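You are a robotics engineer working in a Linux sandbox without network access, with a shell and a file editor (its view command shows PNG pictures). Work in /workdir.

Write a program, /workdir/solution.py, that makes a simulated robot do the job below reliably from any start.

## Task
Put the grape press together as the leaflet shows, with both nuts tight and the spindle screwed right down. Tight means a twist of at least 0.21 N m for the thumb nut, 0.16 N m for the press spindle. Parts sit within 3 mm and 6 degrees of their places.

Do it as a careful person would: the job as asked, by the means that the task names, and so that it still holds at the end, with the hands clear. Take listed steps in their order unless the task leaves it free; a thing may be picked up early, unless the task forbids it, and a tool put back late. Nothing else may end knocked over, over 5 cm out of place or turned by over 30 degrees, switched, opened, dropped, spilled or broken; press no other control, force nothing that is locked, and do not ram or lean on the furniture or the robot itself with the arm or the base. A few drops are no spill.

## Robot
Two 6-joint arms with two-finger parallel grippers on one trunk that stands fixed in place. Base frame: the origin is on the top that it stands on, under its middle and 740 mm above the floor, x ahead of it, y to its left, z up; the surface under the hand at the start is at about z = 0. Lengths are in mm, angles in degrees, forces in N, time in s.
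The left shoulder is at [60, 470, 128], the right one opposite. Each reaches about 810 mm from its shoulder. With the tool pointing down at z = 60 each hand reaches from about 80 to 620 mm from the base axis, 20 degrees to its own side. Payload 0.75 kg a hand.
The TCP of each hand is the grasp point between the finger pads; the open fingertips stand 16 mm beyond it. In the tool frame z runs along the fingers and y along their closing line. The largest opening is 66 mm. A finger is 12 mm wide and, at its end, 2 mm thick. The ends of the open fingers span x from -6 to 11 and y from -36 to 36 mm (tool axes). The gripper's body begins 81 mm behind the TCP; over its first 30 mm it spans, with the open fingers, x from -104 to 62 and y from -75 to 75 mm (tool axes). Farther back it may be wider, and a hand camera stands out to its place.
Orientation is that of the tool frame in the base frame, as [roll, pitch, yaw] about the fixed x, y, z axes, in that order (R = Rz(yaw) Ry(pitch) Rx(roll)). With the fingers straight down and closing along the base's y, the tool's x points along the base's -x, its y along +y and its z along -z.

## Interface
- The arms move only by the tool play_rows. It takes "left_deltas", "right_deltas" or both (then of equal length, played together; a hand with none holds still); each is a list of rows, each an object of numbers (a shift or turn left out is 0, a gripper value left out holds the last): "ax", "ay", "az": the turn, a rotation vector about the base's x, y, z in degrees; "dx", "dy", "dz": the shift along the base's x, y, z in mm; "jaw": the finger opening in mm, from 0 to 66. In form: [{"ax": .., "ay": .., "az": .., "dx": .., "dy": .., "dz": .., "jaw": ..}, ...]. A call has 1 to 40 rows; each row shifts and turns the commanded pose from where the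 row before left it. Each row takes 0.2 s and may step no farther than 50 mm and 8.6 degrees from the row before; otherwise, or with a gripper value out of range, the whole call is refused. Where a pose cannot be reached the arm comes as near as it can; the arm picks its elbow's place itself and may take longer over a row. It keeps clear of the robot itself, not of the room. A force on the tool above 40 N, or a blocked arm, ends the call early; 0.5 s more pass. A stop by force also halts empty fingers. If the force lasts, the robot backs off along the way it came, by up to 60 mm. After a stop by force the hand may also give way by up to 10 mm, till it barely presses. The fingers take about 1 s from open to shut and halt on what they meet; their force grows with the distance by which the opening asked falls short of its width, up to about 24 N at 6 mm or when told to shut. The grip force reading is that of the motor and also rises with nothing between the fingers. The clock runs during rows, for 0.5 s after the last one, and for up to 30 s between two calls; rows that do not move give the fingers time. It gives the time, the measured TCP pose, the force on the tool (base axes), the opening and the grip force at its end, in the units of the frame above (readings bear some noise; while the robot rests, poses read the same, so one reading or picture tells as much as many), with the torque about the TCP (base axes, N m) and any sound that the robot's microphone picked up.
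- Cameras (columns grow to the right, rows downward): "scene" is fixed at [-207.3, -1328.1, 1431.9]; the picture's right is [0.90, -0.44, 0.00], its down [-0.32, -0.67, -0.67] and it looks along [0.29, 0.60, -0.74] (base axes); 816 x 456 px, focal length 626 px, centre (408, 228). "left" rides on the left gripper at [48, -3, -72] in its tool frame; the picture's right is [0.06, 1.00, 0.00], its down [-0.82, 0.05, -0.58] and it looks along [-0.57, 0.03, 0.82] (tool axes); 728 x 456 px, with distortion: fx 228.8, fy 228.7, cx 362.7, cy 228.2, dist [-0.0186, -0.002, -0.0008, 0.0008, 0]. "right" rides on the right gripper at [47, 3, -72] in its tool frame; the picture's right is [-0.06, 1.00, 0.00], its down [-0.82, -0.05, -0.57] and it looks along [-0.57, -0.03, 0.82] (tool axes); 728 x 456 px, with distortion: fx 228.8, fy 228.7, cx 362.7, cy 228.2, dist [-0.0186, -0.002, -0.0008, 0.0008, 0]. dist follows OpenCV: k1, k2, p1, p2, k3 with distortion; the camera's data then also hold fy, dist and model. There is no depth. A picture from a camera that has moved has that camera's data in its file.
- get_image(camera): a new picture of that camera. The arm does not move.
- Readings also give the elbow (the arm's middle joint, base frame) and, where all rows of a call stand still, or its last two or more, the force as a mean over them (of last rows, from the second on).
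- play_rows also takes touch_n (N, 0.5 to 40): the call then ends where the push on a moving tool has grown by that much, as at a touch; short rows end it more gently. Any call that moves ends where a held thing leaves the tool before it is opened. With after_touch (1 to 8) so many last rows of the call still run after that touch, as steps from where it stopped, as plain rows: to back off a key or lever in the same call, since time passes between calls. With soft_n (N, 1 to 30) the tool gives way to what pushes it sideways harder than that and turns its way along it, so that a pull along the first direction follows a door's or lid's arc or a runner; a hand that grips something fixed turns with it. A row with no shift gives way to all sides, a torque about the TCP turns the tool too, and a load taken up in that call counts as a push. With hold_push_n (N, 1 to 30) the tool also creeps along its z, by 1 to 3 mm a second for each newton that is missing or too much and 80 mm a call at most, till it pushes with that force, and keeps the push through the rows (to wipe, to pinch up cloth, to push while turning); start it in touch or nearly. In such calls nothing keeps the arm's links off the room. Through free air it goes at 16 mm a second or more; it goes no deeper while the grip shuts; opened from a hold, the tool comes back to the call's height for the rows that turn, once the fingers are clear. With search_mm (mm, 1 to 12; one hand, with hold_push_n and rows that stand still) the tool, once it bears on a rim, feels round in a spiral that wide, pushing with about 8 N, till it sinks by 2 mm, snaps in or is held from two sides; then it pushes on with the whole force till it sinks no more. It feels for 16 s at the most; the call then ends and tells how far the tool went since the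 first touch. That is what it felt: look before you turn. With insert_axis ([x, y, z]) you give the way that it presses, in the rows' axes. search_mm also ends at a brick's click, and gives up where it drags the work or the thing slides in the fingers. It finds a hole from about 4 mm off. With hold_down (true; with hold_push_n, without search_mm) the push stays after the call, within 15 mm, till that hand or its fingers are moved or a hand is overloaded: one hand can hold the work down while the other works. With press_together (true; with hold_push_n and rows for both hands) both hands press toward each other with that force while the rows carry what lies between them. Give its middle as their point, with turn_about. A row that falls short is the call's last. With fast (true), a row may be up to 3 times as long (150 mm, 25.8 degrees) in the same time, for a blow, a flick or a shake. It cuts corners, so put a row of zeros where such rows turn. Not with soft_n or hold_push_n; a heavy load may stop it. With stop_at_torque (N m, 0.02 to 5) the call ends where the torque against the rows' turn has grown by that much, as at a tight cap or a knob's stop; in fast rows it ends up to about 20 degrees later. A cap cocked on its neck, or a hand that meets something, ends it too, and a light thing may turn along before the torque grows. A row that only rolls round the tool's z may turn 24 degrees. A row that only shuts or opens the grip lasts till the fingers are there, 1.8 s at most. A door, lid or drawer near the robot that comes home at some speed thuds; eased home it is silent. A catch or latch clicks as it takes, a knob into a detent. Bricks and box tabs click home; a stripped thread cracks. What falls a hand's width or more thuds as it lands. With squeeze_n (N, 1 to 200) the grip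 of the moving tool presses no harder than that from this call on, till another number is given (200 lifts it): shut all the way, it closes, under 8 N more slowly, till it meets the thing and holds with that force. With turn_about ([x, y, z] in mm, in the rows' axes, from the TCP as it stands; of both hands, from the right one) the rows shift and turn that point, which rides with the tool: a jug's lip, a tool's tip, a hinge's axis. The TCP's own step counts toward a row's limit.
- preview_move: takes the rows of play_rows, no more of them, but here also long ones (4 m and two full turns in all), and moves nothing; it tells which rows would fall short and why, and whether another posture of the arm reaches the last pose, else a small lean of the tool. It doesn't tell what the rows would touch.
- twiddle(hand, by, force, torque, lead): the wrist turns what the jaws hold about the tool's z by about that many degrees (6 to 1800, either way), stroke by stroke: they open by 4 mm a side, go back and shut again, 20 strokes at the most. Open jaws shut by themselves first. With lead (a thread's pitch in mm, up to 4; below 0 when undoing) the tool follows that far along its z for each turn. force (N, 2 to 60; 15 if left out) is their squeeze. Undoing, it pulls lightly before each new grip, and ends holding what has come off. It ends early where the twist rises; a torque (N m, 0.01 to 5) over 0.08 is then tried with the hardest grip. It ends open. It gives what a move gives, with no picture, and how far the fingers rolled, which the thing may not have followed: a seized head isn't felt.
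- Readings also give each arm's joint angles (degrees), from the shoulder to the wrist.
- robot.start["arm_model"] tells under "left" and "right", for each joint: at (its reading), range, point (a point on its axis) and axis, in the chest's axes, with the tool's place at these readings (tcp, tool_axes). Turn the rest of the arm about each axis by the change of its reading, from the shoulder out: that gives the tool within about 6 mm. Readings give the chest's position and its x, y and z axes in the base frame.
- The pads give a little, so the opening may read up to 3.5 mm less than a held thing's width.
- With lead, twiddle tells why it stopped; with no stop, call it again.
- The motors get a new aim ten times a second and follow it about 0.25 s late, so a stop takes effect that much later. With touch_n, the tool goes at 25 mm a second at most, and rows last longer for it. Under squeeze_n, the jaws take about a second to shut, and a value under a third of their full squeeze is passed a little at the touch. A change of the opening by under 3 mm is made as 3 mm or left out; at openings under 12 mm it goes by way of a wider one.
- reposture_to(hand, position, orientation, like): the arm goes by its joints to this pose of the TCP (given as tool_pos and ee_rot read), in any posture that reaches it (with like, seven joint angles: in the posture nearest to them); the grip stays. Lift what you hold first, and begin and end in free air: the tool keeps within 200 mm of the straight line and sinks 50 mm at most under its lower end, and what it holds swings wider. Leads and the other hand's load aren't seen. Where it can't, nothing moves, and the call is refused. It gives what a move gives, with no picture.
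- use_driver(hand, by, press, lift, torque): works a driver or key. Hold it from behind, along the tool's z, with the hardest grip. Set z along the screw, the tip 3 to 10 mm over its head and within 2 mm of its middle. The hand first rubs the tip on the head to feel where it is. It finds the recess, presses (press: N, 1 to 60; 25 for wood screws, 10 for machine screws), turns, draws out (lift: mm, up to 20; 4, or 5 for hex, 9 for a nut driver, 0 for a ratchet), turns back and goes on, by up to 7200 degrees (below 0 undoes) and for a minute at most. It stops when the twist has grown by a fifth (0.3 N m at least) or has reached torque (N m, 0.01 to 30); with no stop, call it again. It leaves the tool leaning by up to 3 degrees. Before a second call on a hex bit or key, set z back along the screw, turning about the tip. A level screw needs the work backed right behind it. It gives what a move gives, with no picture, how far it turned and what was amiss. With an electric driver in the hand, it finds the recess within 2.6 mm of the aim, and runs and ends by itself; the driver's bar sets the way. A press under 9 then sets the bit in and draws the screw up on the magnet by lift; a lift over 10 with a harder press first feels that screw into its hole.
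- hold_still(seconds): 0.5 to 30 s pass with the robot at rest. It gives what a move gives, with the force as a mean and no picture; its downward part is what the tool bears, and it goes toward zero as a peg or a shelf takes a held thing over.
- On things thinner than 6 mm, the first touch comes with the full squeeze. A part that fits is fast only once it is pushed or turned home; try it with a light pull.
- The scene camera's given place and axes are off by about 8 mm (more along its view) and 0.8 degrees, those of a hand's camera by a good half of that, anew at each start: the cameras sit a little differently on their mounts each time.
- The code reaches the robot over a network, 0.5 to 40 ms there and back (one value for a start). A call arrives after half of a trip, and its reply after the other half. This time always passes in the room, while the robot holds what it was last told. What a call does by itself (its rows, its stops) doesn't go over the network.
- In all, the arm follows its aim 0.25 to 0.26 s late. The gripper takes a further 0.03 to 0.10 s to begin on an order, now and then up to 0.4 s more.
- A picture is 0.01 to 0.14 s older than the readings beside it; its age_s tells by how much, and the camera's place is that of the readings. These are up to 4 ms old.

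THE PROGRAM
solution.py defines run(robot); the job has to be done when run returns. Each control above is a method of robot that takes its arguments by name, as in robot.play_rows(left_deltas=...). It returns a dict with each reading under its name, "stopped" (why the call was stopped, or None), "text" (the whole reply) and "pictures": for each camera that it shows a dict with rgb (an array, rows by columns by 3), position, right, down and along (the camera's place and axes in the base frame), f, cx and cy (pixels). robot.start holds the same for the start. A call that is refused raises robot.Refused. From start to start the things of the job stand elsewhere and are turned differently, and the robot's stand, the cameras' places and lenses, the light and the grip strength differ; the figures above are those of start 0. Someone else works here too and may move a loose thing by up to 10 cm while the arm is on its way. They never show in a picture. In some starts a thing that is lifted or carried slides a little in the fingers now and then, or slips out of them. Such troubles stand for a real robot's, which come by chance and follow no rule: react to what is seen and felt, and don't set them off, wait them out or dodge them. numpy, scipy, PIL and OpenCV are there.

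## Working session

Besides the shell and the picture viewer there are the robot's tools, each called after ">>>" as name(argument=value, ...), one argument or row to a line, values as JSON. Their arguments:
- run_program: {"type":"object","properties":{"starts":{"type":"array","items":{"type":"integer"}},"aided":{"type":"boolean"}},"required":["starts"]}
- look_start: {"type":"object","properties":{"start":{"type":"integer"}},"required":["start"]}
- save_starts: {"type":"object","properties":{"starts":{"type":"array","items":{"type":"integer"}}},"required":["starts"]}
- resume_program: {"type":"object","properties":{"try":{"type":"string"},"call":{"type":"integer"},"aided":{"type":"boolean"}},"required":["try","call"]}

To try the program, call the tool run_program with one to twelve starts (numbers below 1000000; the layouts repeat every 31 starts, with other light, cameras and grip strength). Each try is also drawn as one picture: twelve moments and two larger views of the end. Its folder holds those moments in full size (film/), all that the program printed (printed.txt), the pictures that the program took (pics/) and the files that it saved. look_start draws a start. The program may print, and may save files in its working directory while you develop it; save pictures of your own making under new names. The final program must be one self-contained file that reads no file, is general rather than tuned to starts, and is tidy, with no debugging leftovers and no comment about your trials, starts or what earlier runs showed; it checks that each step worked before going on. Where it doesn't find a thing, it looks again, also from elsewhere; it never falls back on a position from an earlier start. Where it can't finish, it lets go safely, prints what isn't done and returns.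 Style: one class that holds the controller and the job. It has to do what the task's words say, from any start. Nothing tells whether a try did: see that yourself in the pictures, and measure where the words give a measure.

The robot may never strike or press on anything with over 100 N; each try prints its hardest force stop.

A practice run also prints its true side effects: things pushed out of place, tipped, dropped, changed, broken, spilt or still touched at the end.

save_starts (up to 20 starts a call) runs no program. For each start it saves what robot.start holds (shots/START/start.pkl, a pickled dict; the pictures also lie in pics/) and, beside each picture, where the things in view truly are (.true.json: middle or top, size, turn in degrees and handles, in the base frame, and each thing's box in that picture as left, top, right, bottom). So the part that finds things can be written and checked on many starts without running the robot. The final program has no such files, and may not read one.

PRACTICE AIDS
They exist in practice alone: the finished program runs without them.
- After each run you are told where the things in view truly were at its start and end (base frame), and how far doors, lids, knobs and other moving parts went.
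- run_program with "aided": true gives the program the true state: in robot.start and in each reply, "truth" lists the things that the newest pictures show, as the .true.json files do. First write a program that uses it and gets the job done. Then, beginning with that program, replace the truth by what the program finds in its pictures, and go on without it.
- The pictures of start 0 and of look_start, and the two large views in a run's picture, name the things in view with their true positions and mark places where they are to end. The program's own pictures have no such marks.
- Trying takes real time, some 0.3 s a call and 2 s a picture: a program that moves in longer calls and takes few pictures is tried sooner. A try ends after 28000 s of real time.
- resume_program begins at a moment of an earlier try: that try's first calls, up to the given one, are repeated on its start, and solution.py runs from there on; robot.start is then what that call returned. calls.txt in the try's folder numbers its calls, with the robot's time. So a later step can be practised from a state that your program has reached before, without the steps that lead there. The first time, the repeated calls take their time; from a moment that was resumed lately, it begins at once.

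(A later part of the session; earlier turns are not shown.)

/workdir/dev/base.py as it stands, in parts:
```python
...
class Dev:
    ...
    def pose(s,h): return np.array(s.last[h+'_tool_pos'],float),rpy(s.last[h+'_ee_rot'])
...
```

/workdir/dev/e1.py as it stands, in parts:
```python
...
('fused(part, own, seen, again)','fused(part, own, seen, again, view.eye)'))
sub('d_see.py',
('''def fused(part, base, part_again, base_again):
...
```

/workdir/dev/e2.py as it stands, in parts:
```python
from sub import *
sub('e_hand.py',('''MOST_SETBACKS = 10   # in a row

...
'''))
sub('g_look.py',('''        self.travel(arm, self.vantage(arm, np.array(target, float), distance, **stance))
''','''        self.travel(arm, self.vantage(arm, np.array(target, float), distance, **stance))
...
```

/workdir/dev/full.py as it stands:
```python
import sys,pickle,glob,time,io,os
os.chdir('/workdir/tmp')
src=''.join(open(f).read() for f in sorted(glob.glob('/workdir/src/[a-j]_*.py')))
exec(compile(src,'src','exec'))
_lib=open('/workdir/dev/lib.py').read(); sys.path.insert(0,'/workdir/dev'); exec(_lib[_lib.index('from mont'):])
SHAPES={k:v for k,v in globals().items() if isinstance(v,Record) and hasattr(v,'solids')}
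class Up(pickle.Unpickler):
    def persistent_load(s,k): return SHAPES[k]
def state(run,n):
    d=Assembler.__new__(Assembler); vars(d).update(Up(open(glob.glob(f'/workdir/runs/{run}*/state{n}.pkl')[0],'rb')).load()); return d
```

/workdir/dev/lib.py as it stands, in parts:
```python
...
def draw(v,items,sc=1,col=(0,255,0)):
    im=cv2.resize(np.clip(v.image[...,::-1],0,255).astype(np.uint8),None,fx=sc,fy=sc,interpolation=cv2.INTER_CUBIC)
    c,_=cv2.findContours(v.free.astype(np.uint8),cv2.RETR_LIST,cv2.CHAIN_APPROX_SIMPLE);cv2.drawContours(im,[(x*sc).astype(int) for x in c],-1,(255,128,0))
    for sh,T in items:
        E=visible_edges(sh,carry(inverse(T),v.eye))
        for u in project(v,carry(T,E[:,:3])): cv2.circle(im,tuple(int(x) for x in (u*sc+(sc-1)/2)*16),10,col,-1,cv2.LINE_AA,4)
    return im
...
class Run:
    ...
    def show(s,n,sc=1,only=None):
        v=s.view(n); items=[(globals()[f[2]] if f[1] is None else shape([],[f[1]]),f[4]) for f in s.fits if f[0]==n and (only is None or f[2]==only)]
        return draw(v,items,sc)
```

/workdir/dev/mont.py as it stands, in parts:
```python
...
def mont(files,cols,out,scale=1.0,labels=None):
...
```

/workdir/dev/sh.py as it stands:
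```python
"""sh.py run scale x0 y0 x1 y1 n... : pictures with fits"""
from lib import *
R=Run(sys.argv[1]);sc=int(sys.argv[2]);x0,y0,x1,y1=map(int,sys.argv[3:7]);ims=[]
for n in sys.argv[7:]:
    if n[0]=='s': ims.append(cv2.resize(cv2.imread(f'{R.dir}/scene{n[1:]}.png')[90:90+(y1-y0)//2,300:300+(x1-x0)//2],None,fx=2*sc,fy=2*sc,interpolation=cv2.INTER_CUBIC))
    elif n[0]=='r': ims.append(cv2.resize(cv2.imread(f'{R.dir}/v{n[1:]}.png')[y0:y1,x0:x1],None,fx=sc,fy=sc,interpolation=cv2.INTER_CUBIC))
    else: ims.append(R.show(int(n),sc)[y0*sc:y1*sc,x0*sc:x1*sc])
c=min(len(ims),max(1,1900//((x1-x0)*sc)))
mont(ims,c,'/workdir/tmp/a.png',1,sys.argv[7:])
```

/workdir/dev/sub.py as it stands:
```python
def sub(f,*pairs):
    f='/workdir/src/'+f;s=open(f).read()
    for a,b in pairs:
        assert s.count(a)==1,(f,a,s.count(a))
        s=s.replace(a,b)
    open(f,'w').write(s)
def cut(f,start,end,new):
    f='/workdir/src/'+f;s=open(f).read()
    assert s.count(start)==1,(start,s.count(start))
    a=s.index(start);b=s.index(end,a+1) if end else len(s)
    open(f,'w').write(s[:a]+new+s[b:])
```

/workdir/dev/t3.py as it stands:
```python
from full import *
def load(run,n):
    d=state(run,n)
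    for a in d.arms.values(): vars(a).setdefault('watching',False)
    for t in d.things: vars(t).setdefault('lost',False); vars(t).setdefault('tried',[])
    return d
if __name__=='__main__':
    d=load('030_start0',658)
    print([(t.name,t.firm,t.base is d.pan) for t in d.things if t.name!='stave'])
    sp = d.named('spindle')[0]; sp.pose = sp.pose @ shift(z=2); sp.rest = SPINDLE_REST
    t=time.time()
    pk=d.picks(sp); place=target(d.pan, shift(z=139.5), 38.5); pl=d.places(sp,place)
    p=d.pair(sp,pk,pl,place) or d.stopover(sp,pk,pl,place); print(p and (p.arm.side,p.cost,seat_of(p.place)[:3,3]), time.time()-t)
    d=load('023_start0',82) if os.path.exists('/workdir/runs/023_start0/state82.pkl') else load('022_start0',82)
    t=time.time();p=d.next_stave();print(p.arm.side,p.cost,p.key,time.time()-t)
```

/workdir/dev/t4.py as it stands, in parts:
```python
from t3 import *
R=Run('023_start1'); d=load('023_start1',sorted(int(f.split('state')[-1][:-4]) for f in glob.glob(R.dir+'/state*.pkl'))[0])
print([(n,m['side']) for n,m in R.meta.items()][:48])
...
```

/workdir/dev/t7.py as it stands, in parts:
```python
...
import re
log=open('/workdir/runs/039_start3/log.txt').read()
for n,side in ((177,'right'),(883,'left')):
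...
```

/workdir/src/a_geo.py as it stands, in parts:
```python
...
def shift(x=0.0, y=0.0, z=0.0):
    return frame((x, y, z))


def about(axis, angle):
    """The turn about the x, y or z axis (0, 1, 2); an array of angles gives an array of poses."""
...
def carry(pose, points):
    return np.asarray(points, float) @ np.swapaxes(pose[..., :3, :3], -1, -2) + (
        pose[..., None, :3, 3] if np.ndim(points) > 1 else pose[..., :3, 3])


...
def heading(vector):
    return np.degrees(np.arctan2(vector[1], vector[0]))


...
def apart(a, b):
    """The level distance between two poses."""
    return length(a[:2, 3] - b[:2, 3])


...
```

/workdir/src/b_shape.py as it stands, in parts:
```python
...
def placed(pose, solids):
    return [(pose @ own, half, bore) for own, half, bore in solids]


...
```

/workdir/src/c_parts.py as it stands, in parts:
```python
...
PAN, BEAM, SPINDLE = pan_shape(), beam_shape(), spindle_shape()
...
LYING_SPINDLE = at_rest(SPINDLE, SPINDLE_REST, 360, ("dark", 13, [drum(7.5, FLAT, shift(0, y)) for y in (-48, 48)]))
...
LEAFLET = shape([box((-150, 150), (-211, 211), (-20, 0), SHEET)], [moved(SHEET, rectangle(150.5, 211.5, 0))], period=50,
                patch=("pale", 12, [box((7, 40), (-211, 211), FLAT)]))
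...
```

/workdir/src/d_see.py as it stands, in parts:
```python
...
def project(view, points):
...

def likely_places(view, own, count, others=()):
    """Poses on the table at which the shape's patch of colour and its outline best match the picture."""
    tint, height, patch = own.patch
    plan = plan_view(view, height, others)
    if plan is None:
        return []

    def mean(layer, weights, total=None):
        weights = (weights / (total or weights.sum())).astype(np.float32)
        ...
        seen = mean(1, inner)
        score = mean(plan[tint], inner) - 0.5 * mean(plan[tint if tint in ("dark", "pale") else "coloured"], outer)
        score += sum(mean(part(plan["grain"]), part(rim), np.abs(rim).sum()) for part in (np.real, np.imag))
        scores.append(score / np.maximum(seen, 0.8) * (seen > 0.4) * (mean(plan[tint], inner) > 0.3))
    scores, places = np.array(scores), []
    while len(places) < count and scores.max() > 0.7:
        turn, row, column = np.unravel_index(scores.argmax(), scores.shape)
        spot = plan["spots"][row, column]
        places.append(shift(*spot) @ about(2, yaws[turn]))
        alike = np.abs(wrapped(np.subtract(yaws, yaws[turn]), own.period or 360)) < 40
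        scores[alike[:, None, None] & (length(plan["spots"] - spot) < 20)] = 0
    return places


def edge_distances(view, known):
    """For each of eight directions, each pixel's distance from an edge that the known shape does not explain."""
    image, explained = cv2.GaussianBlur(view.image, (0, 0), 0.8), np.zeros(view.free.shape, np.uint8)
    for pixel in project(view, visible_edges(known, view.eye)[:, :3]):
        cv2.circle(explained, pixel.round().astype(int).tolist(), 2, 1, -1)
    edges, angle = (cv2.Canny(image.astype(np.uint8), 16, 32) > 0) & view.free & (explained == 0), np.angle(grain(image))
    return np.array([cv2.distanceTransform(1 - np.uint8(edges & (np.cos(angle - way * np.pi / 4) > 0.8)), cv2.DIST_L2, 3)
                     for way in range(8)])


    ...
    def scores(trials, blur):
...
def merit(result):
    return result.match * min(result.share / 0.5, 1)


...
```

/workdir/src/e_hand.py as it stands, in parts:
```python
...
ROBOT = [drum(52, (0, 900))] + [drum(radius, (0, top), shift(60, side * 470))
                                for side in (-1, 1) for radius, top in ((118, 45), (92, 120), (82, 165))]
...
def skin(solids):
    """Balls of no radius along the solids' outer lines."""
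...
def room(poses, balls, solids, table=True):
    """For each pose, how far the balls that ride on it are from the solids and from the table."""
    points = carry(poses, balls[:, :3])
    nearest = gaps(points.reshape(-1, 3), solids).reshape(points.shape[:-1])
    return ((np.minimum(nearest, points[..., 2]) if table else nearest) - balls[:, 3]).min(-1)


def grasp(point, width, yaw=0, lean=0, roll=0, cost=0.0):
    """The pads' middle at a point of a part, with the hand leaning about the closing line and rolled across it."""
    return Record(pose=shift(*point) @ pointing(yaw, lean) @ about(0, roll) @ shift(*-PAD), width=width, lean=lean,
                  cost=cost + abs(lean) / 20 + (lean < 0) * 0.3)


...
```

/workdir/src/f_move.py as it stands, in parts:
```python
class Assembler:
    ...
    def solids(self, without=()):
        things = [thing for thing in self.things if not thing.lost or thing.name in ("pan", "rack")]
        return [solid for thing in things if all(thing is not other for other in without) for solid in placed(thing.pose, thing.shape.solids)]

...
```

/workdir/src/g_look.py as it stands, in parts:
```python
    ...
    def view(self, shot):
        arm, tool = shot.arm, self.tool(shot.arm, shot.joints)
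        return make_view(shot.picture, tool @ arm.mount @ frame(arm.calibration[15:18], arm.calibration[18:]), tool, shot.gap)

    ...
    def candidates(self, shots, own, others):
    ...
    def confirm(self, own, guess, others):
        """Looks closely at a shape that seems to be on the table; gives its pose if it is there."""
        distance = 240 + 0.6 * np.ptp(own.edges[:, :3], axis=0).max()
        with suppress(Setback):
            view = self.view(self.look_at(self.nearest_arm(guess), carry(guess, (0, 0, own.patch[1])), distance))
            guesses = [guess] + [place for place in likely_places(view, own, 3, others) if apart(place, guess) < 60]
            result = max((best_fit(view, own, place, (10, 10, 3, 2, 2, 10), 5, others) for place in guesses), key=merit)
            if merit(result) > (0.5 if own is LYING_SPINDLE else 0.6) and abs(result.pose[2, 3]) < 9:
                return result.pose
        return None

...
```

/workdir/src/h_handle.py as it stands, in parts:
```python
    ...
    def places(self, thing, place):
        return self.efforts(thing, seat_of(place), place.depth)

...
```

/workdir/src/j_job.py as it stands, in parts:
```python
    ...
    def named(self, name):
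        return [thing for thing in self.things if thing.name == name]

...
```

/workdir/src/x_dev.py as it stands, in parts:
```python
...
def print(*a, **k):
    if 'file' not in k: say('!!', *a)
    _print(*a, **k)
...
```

```bash
cd /workdir/dev; for k in 4 5 6 7 11 12 13 14; do echo "# $k"; grep -E "^(pan|leaflet|rack|hoop|beam|thumb|pressing|block|spindle|drain)" ../runs/040_start$k/log.txt | awk '{gsub(/[][]/," "); printf "%s(%d,%d,%.1f;%d) ", substr($1,1,5), $(NF-5),$(NF-4),$(NF-3),$NF}'; echo; done
cat > t8.py <<'EOF'
from t3 import *
np.set_printoptions(precision=0,suppress=True,linewidth=200)
for k in (4,14):
    R=Run(f'040_start{k}'); seen={}
    for n,m in R.meta.items():
        for t in m['truth'] or []:
            if any(w in t['name'] for w in ('spindle','nut','bar')): seen.setdefault((t['name'],*t['centre'],t['yaw']),[]).append(n)
    for s,v in seen.items(): print(k,s,v)
    last=None
    for f in R.fits:
        if f[0]>60 and f[5]>0.25 and f[2]!='PAN' and (k==4 and 'SPIN' in f[2] or k==14 and f[0]>66): print(f[0],f[2],round(f[5],2),f[4][:3,3],round(heading(f[4][:,0])),end=' | ')
    print()
EOF
python t8.py | cut -c1-2500
```

```text
# 4

# 5
pan(408,86,0.0;174) leafl(615,76,1.0;0) rack(306,-153,-0.2;-59) rack(298,326,-0.2;86) hoop(469,394,-0.8;-7) beam(401,587,-2.2;-8) thumb(155,312,-1.6;0) thumb(191,522,-2.1;-3) press(468,-338,0.4;0) block(288,-319,1.0;-1) spind(101,-267,-1.6;171) drain(501,-174,0.7;0) 
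# 6
pan(285,-52,0.0;12) leafl(555,-67,4.4;0) rack(281,-338,0.6;-76) rack(231,172,0.4;-86) hoop(408,188,-0.4;-5) beam(525,339,0.1;0) thumb(197,298,-1.2;2) thumb(103,304,-1.5;-3) press(516,-498,0.1;1) block(236,-464,2.7;0) spind(41,-220,0.2;-37) drain(458,-284,0.8;0) 
# 7
pan(428,-102,0.0;87) leafl(608,-105,3.2;1) rack(298,-360,1.1;-61) rack(232,85,1.0;-72) hoop(478,151,-0.3;-10) beam(441,295,-2.0;-1) thumb(166,350,-1.1;-8) thumb(163,291,-0.6;-6) press(448,-545,-0.4;0) block(294,-511,4.4;0) spind(263,-602,1.2;102) drain(504,-334,0.4;0) 
# 11
pan(327,76,0.0;171) rack(214,-163,0.9;-76) rack(332,327,0.0;-90) hoop(486,321,-0.3;-10) beam(409,581,-2.3;-8) thumb(171,300,-1.4;-5) thumb(208,503,-1.2;6) press(643,-261,-0.7;0) block(173,-313,3.7;32) spind(162,-384,1.2;-151) drain(461,-166,0.7;0) 
# 12
pan(336,-63,0.0;-4) leafl(509,-125,5.0;0) rack(193,-310,-0.3;-79) rack(193,172,-0.0;-92) hoop(413,198,-1.3;-14) beam(229,407,-2.5;82) thumb(8,180,-1.9;-3) thumb(151,380,-1.7;2) press(520,-506,0.7;0) block(233,-463,2.1;0) spind(390,-134,2.5;-52) drain(361,-356,0.5;2) 
# 13
pan(360,-31,0.0;-91) leafl(587,-78,5.0;4) rack(334,-266,1.1;-93) rack(310,211,0.9;85) hoop(519,280,-0.3;-3) beam(528,457,-3.9;23) thumb(118,306,0.2;-4) thumb(186,257,-0.8;0) press(561,-424,0.5;0) block(289,-411,3.1;0) spind(235,-284,-0.2;-6) drain(473,-256,0.8;0) 
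# 14
pan(327,-10,0.0;-166) leafl(563,53,1.7;-1) rack(351,-258,0.0;-72) rack(296,239,0.2;-85) hoop(594,423,-1.1;-14) beam(298,472,-2.0;-91) thumb(459,329,-2.1;2) thumb(194,279,-0.3;0) press(569,-455,-0.9;0) block(290,-414,2.2;0) spind(137,-314,0.1;-71) drain(563,-251,-0.4;0) 
89 LYING_SPINDLE 0.45 [ 110. -305.    2.] -164 | 89 LYING_SPINDLE 0.45 [ 110. -305.    2.] -164 | 89 LYING_SPINDLE 0.28 [ 109. -305.    1.] 16 | 91 LYING_SPINDLE 0.65 [450. -64.   1.] -53 | 91 LYING_SPINDLE 0.43 [448. -72.   0.] -58 | 93 LYING_SPINDLE 0.45 [ 386. -243.   -1.] -3 | 93 LYING_SPINDLE 0.42 [ 388. -239.    1.] 0 | 93 LYING_SPINDLE 0.27 [ 394. -237.   -1.] 179 | 95 LYING_SPINDLE 0.34 [3. 0. 0.] -104 | 97 LYING_SPINDLE 0.27 [23. 13.  1.] 23 | 100 LYING_SPINDLE 0.38 [494.  61.  -2.] 34 | 100 LYING_SPINDLE 0.38 [475.  69.   0.] 31 | 100 LYING_SPINDLE 0.37 [495.  54.   1.] 27 | 103 LYING_SPINDLE 0.54 [ 109. -307.    0.] -164 | 103 LYING_SPINDLE 0.33 [ 109. -307.   -0.] 16 | 103 LYING_SPINDLE 0.33 [37. 30.  0.] 23 | 107 LYING_SPINDLE 0.43 [ 386. -242.   -1.] -2 | 107 LYING_SPINDLE 0.37 [446. -74.  -0.] -53 | 111 LYING_SPINDLE 0.42 [ 110. -305.    2.] -164 | 111 LYING_SPINDLE 0.42 [ 115. -303.   -1.] -164 | 111 LYING_SPINDLE 0.27 [ 109. -305.    1.] 17 | 113 LYING_SPINDLE 0.45 [ 386. -236.   -2.] -3 | 113 LYING_SPINDLE 0.38 [ 387. -235.   -1.] -1 | 113 LYING_SPINDLE 0.28 [ 388. -238.    1.] 179 | 115 LYING_SPINDLE 0.36 [447. -75.  -1.] -50 | 115 LYING_SPINDLE 0.45 [440. -78.  -0.] -62 | 117 LYING_SPINDLE 0.54 [ 111. -307.   -0.] -164 | 117 LYING_SPINDLE 0.31 [25.  9. -0.] 15 | 117 LYING_SPINDLE 0.32 [ 153. -292.   -0.] 75 | 119 LYING_SPINDLE 0.34 [266. 187.  -0.] -164 | 121 LYING_SPINDLE 0.4 [ 385. -233.   -1.] 2 | 123 LYING_SPINDLE 0.31 [574. -34.   1.] -180 | 125 LYING_SPINDLE 0.45 [ 110. -305.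    1.] -164 | 125 LYING_SPINDLE 0.45 [ 110. -305.    1.] -164 | 125 LYING_SPINDLE 0.3 [ 112. -304.    1.] 13 | 127 LYING_SPINDLE 0.41 [ 384. -230.    0.] 2 | 127 LYING_SPINDLE 0.46 [ 386. -238.   -3.] 0 | 127 LYING_SPINDLE 0.28 [ 394. -238.    0.] -179 | 129 LYING_SPINDLE 0.25 [ 151. -290.   -0.] 74 | 129 LYING_SPINDLE 0.43 [ 109. -305.    2.] -164 | 129 LYING_SPINDLE 0.33 [ 109. -304.   -1.] 17 | 138 LYING_SPINDLE 0.42 [ 41. -11.  -0.] -20 | 138 LYING_SPINDLE 0.29 [10.  3.  0.] 14 | 138 LYING_SPINDLE 0.32 [-17.  32.   1.] -137 | 142 LYING_SPINDLE 0.32 [401. 440.  -0.] 91 | 142 LYING_SPINDLE 0.29 [402. 440.  -0.] -89 | 142 LYING_SPINDLE 0.27 [370. 313.  -1.] 92 | 144 LYING_SPINDLE 0.28 [527. 441.   2.] 91 | 144 LYING_SPINDLE 0.28 [528. 441.   1.] -89 | 147 LYING_SPINDLE 0.3 [ 46. -10.  -0.] -20 | 150 LYING_SPINDLE 0.29 [-18.  30.   0.] -138 | 150 LYING_SPINDLE 0.35 [-32.  34.   1.] 100 | 150 LYING_SPINDLE 0.38 [-4. 39.  1.] 96 | 152 LYING_SPINDLE 0.29 [400. 4
14 ('press crossbar', 302.0, 467.0, 14.0, 88.0) [23, 36, 38, 86, 88, 97, 99, 101]
14 ('thumb nut', 461.0, 323.0, 7.0, 9.0) [23, 36, 38, 88, 97, 101]
68 NUT 0.94 [459. 330.  -2.] 2 | 68 NUT 0.94 [459. 330.  -2.] 3 | 70 NUT 0.92 [194. 280.  -1.] 0 | 70 NUT 0.94 [194. 280.  -0.] 0 | 73 PLATE 0.64 [ 569. -456.   -1.] -1 | 73 PLATE 0.65 [ 569. -456.   -1.] 1 | 75 BLOCK 0.83 [ 290. -414.    2.] 1 | 75 BLOCK 0.81 [ 290. -414.    2.] 1 | 77 LYING_SPINDLE 0.49 [ 137. -315.    0.] -72 | 77 LYING_SPINDLE 0.49 [ 137. -315.    0.] -72 | 77 LYING_SPINDLE 0.33 [ 137. -316.   -0.] 108 | 79 LYING_SPINDLE 0.3 [410. -65.   2.] -31 | 81 LYING_SPINDLE 0.27 [  14. -451.   -0.] 64 | 81 LYING_SPINDLE 0.29 [  27. -456.   -0.] -92 | 81 LYING_SPINDLE 0.37 [  28. -453.   -0.] 87 | 84 LYING_SPINDLE 0.5 [349.  93.   2.] 66 | 84 LYING_SPINDLE 0.41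 [392.  68.   1.] 52 | 84 LYING_SPINDLE 0.45 [360.  90.   0.] 60 | 84 LYING_SPINDLE 0.28 [392.  68.   0.] -128 | 86 LYING_SPINDLE 0.43 [410.  56.   0.] 48 | 86 LYING_SPINDLE 0.43 [395.  71.  -2.] 52 | 86 LYING_SPINDLE 0.26 [414.  60.   1.] -128 | 86 LYING_SPINDLE 0.47 [413.  53.  -1.] 50 | 88 LYING_SPINDLE 0.25 [243. 306.   1.] 109 | 91 LYING_SPINDLE 0.55 [ 138. -315.   -1.] -72 | 91 LYING_SPINDLE 0.37 [  12. -439.    1.] 66 | 91 LYING_SPINDLE 0.36 [ 138. -316.   -1.] 108 | 93 LYING_SPINDLE 0.55 [ 135. -316.   -0.] -73 | 93 LYING_SPINDLE 0.31 [ 328. -353.    1.] -63 | 99 LYING_SPINDLE 0.52 [ 137. -314.   -0.] -72 | 99 LYING_SPINDLE 0.52 [ 137. -314.    0.] -72 | 99 LYING_SPINDLE 0.33 [ 137. -313.    0.] 105 | 101 DRAIN 0.68 [ 563. -251.   -0.] 0 | 101 DRAIN 0.67 [ 563. -251.   -1.] 0 | 101 DRAIN 0.29 [ 582. -242.    0.] 0 | 101 DRAIN 0.28 [ 571. -264.   -1.] 5 | 
```

```bash
cd /workdir/dev; cat > t9.py <<'EOF'
from t3 import *
ims=[];tags=[]
for k,n in ((4,89),(4,103),(5,None),(6,77),(7,77),(11,77),(13,77),(14,77),(12,77),(4,91)):
    R=Run(f'040_start{k}')
    F=[f for f in R.fits if f[2]=='LYING_SPINDLE' and (n is None and f[0]>70 or f[0]==n)]
    f=max(F,key=lambda f:f[5]); v=R.view(f[0]); c=project(v,carry(f[4],(-20,0,10))).astype(int)
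    x0,y0=np.clip(c-(60,60),0,(608,336))
    ims+=[cv2.resize(cv2.imread(f'{R.dir}/v{f[0]}.png'),None,fx=3,fy=3,interpolation=cv2.INTER_CUBIC)[y0*3:y0*3+360,x0*3:x0*3+360],draw(v,[(LYING_SPINDLE,f[4])],3)[y0*3:y0*3+360,x0*3:x0*3+360]]; tags+=[f'{k}:{f[0]} {f[5]:.2f}','']
mont(ims,4,'/workdir/tmp/a.png',1,tags)
EOF
python t9.py
```

```text
(no output)
```

View /workdir/tmp/a.png

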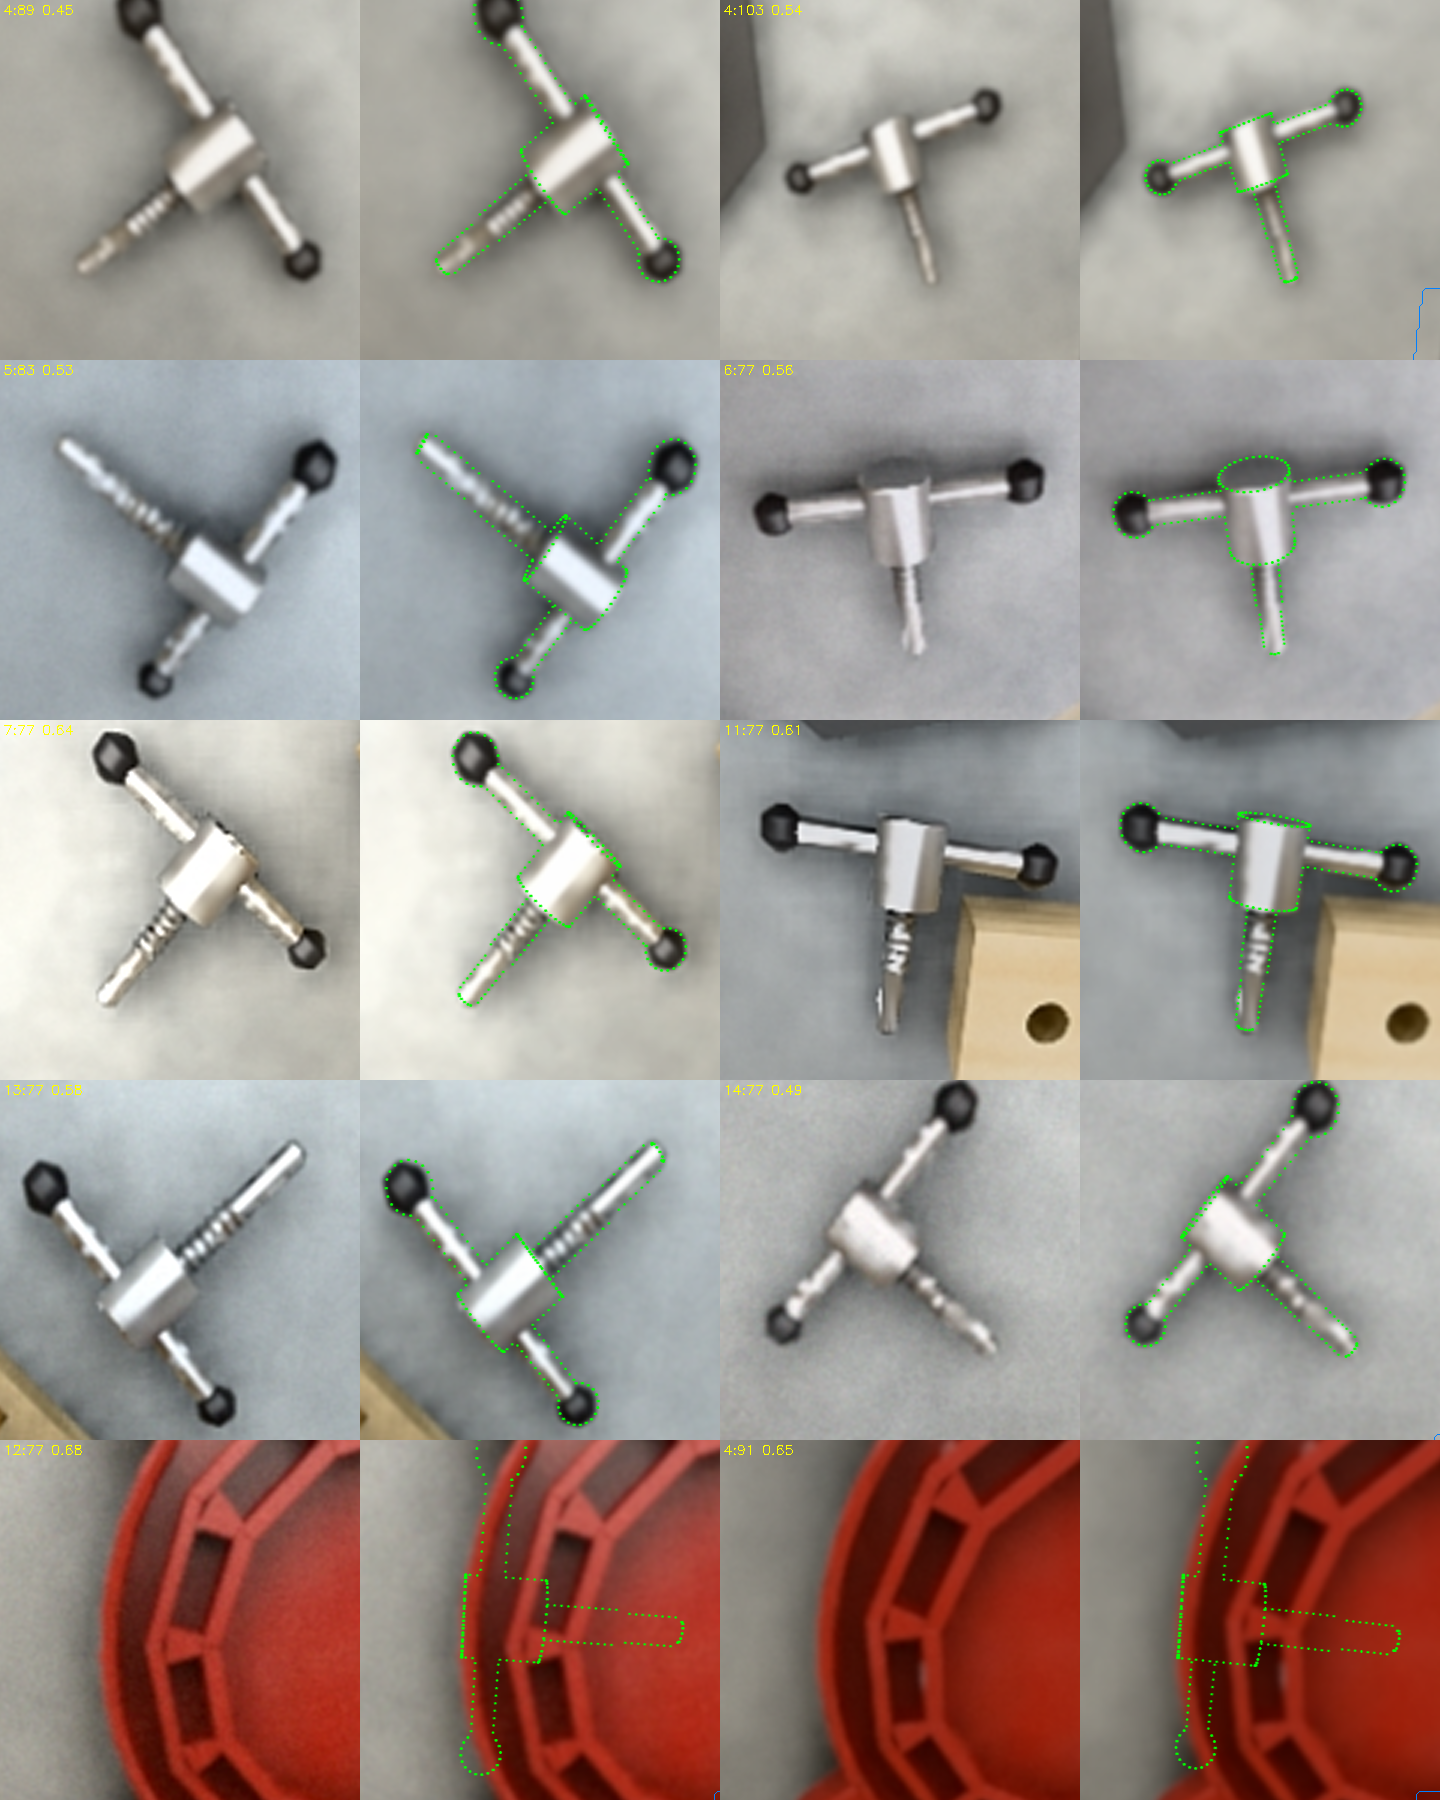

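```bash
cd /workdir/dev; cat > t10.py <<'EOF'
from t3 import *
import inspect
s=src[src.index('def likely_places'):src.index('def edge_distances')].replace('places.append(shift(*spot) @ about(2, yaws[turn]))','places.append((shift(*spot) @ about(2, yaws[turn]),scores.max()))').replace('def likely_places','def lp').replace('> 0.7:','> 0.3:')
exec(s)
np.set_printoptions(precision=0,suppress=True,linewidth=200)
for run in ['040_start%d'%k for k in (4,5,6,7,11,12,13,14)]+['039_start2','039_start3']:
    R=Run(run); st=sorted(int(f.split('state')[1][:-4]) for f in glob.glob(R.dir+'/state*.pkl'))[0]; d=load(run,st)
    others=d.solids(d.named('spindle'))
    ns=sorted({f[0] for f in R.fits if f[2]=='LYING_SPINDLE' and (60<f[0]<=min(st,130) or f[0]<30)})
    print(run,end=': ')
    for n in ns:
        v=R.view(n); f=max((f for f in R.fits if f[0]==n and f[2]=='LYING_SPINDLE'),key=lambda f:f[5])
        P=lp(v,LYING_SPINDLE,3,others); sc=max([s for p,s in P if apart(p,f[4])<12],default=0)
        print(f'{n}:{f[4][:2,3]} m{f[5]:.2f} s{sc:.2f} r{room(f[4],skin(LYING_SPINDLE.solids),others+ROBOT,table=False):.0f}',end=' | ')
    print()
EOF
python t10.py
```

```text
040_start4: 8:[ 11. -55.] m0.35 s0.79 r-18 | 10:[402. 442.] m0.32 s0.70 r-1 | 12:[401. 439.] m0.38 s0.86 r-10 | 14:[491.  61.] m0.44 s0.73 r-11 | 17:[ 109. -307.] m0.51 s1.18 r8 | 21:[450. -69.] m0.42 s0.80 r-11 | 89:[ 110. -305.] m0.45 s1.10 r10 | 91:[450. -64.] m0.65 s0.72 r-13 | 93:[ 386. -243.] m0.45 s0.85 r-13 | 95:[3. 0.] m0.34 s0.92 r-27 | 97:[23. 13.] m0.27 s0.99 r-27 | 100:[494.  61.] m0.38 s0.79 r-11 | 103:[ 109. -307.] m0.54 s1.21 r8 | 107:[ 386. -242.] m0.43 s0.80 r-13 | 111:[ 110. -305.] m0.42 s1.07 r10 | 113:[ 386. -236.] m0.45 s0.86 r-13 | 115:[440. -78.] m0.45 s0.74 r-12 | 117:[ 111. -307.] m0.54 s1.04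 r9 | 119:[266. 187.] m0.34 s0.76 r-13 | 121:[ 385. -233.] m0.40 s0.78 r-13 | 123:[574. -34.] m0.31 s0.72 r-9 | 125:[ 110. -305.] m0.45 s1.11 r10 | 127:[ 386. -238.] m0.46 s0.85 r-13 | 129:[ 109. -305.] m0.43 s1.01 r9 | 
040_start5: 17:[ 101. -268.] m0.58 s1.16 r35 | 83:[ 101. -268.] m0.53 s1.17 r36 | 
040_start6: 17:[  41. -219.] m0.58 s1.22 r80 | 21:[ 333. -336.] m0.53 s1.00 r-12 | 77:[  41. -220.] m0.56 s1.18 r80 | 
040_start7: 17:[42. 32.] m0.36 s0.92 r-20 | 19:[ 264. -603.] m0.75 s1.16 r47 | 21:[ 345. -334.] m0.37 s0.73 r-12 | 77:[ 264. -603.] m0.64 s1.16 r47 | 
040_start11: 17:[ 163. -385.] m0.61 s1.15 r5 | 19:[ 163. -383.] m0.62 s1.39 r6 | 77:[ 163. -384.] m0.61 s1.32 r5 | 
040_start12: 17:[31. 27.] m0.45 s1.05 r-25 | 19:[ 246. -304.] m0.59 s0.95 r-11 | 21:[ 393. -139.] m0.59 s0.76 r-12 | 77:[ 391. -135.] m0.68 s0.83 r-13 | 
040_start13: 17:[ 237. -286.] m0.61 s1.24 r41 | 19:[ 235. -285.] m0.58 s1.24 r43 | 21:[ 386. -273.] m0.45 s0.88 r-13 | 77:[ 236. -284.] m0.58 s1.17 r42 | 
040_start14: 8:[233. 308.] m0.33 s0.85 r-3 | 10:[350.  90.] m0.49 s1.05 r-12 | 12:[415.  65.] m0.36 s1.02 r-12 | 17:[ 137. -315.] m0.57 s1.22 r19 | 21:[411. -64.] m0.49 s0.71 r-13 | 77:[ 137. -315.] m0.49 s1.29 r19 | 79:[410. -65.] m0.30 s0.00 r-13 | 81:[  28. -453.] m0.37 s0.87 r-26 | 84:[349.  93.] m0.50 s0.00 r-13 | 86:[413.  53.] m0.47 s0.90 r-12 | 88:[243. 306.] m0.25 s0.00 r-13 | 91:[ 138. -315.] m0.55 s1.27 r20 | 93:[ 135. -316.] m0.55 s0.75 r19 | 99:[ 137. -314.] m0.52 s1.26 r20 | 
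039_start2: 17:[  89. -242.] m0.57 s1.42 r78 | 19:[ 273. -313.] m0.45 s0.73 r-12 | 21:[ 305. -254.] m0.58 s0.87 r-12 | 77:[  91. -243.] m0.51 s1.15 r76 | 
039_start3: 17:[  19. -147.] m0.55 s1.18 r80 | 77:[  18. -146.] m0.62 s1.14 r80 | 
```

```bash
cd /workdir/dev; python sh.py 040_start12 1 0 0 728 300 r17 r19 r21 r23 r75 r79
```

```text
(no output)
```

View /workdir/tmp/a.png

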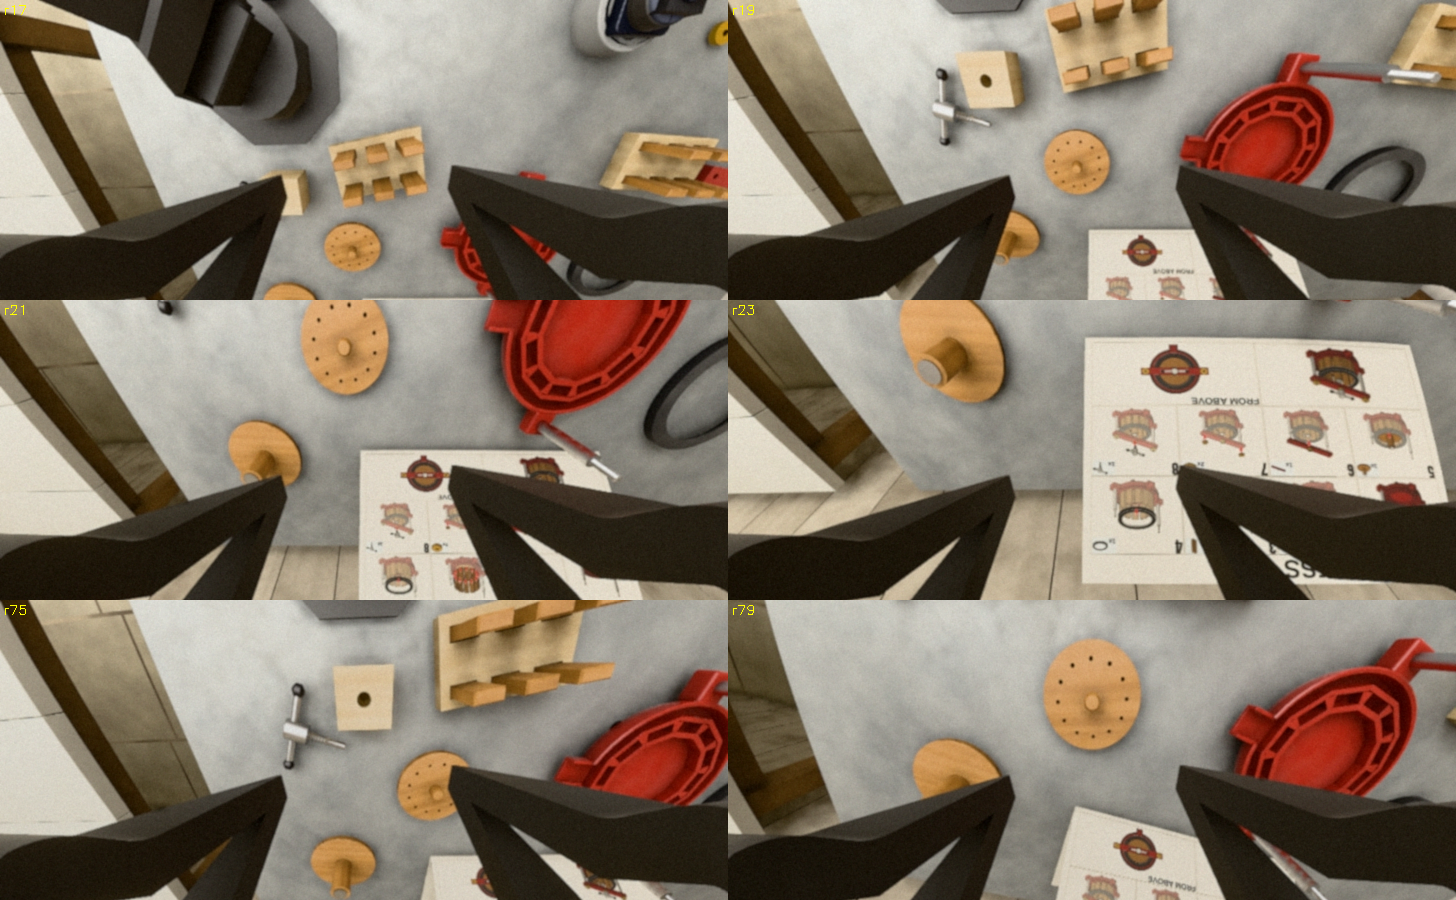

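```bash
cd /workdir/dev; cat > e3.py <<'EOF'
from sub import *
sub('d_see.py',('''        places.append(shift(*spot) @ about(2, yaws[turn]))
''','''        place = shift(*spot) @ about(2, yaws[turn])
        places += [place] * fits_in(own, place, others)
'''))
sub('e_hand.py',('''def grasp(point''','''def fits_in(own, pose, others):
    """Whether a shape can be at this pose among the other solids, given how roughly they are known."""
    return bool(room(pose, skin(own.solids), [*others, *ROBOT], table=False) > -9)


def grasp(point'''))
sub('g_look.py',('''            if merit(result) > (0.5 if own is LYING_SPINDLE else 0.6) and abs(result.pose[2, 3]) < 9:
''','''            enough = 0.6 if own is not LYING_SPINDLE else 0.38 if len(guesses) > 1 else 0.52   # steel shows little edge
            if merit(result) > enough and abs(result.pose[2, 3]) < 9 and fits_in(own, result.pose, others):
'''))
EOF
python e3.py; cat > t10.py <<'EOF'
from t3 import *
np.set_printoptions(precision=0,suppress=True,linewidth=200)
for run in ['040_start%d'%k for k in (4,5,6,7,11,12,13,14)]+['039_start2','039_start3']:
    R=Run(run); st=sorted(int(f.split('state')[1][:-4]) for f in glob.glob(R.dir+'/state*.pkl'))[0]; d=load(run,st)
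    d.view=lambda n:R.view(n)
    others=d.solids(d.named('spindle')+d.named('drain board'))
    print(run,[f'{r.pose[:2,3]} {heading(r.pose[:,0]):.0f} m{merit(r):.2f}' for r in d.candidates([n for n in R.meta if 15<n<25],LYING_SPINDLE,others)], 'leaflet',[f'{r.pose[:3,3]} {r.match:.2f}' for r in d.candidates([n for n in sorted(R.meta)[:8]][2::4]+[n for n in sorted(R.meta)[:8]][3::4],LEAFLET,placed(d.pan.pose,PAN.solids))])
EOF
python t10.py
```

```text
040_start4 ['[ 109. -307.] -164 m0.51'] leaflet ['[579.  73.   4.] 0.96', '[580.  41.   2.] 0.52', '[573. 110.   0.] 0.67']
040_start5 ['[ 101. -268.] 171 m0.58', '[ -1. 108.] 40 m0.30'] leaflet ['[616.  76.   1.] 0.98', '[617.  39.   2.] 0.48', '[618. 107.   0.] 0.70']
040_start6 ['[  41. -219.] -37 m0.58', '[ 338. -334.] -167 m0.39'] leaflet ['[556. -67.   4.] 0.94', '[ 559. -106.    0.] 0.70', '[557. -38.   1.] 0.41']
040_start7 ['[ 264. -603.] 102 m0.75'] leaflet ['[ 608. -105.    3.] 0.95', '[608. -78.   3.] 0.46']
040_start11 ['[ 163. -383.] -151 m0.62', '[ 209. -376.] 164 m0.32', '[-35. 121.] 37 m0.26'] leaflet ['[605. 101.   2.] 0.70', '[612. 138.   0.] 0.75', '[596.  81.  -2.] 0.32']
040_start12 ['[ 272. -559.] -109 m0.60', '[-17. 109.] 28 m0.33', '[460. -95.] 127 m0.32', '[ 243. -305.] -173 m0.30', '[  3. 119.] -168 m0.26'] leaflet ['[ 509. -126.    5.] 0.95', '[ 509. -164.    4.] 0.55', '[ 509. -103.    0.] 0.72', '[ 574. -105.   -0.] 0.29']
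040_start13 ['[ 237. -286.] -6 m0.61', '[-32. 126.] 23 m0.35', '[ 394. -281.] 158 m0.35', '[ 375. -191.] 5 m0.35', '[ 275. -355.] 64 m0.32', '[ 414. -261.] 153 m0.31', '[ 254. -377.] -165 m0.31'] leaflet ['[588. -79.   5.] 0.93', '[ 583. -102.    0.] 0.93', '[587. -58.   3.] 0.46']
040_start14 ['[ 137. -315.] -72 m0.57', '[-10. 114.] -145 m0.26'] leaflet ['[563.  53.   2.] 0.97', '[562.  78.   1.] 0.75', '[562.  32.   1.] 0.67', '[561.  12.   0.] 0.72']
039_start2 ['[  89. -242.] -94 m0.57', '[ 323. -207.] 162 m0.31', '[-17. 109.] -145 m0.26', '[ 270. -322.] 97 m0.25'] leaflet ['[532. -31.   2.] 0.93', '[ 542. -125.    0.] 0.80', '[537. -77.   0.] 0.71', '[529.   2.   0.] 0.67']
039_start3 ['[  19. -147.] 110 m0.55', '[   3. -163.] 115 m0.35'] leaflet ['[534.  18.   3.] 0.96', '[534. -15.   2.] 0.53', '[538.  55.   0.] 0.65', '[539.  78.   0.] 0.73', '[540. 102.   0.] 0.75']
```

```bash
cd /workdir/dev; python - <<'EOF'
from t3 import *
R=Run('040_start11'); ns=sorted(R.meta)[:8]; ns=ns[2::4]+ns[3::4]
mont([R.show(n,1,'LEAFLET')[:330] for n in ns],2,'/workdir/tmp/a.png',1,list(map(str,ns)))
EOF
```

```text
(no output)
```

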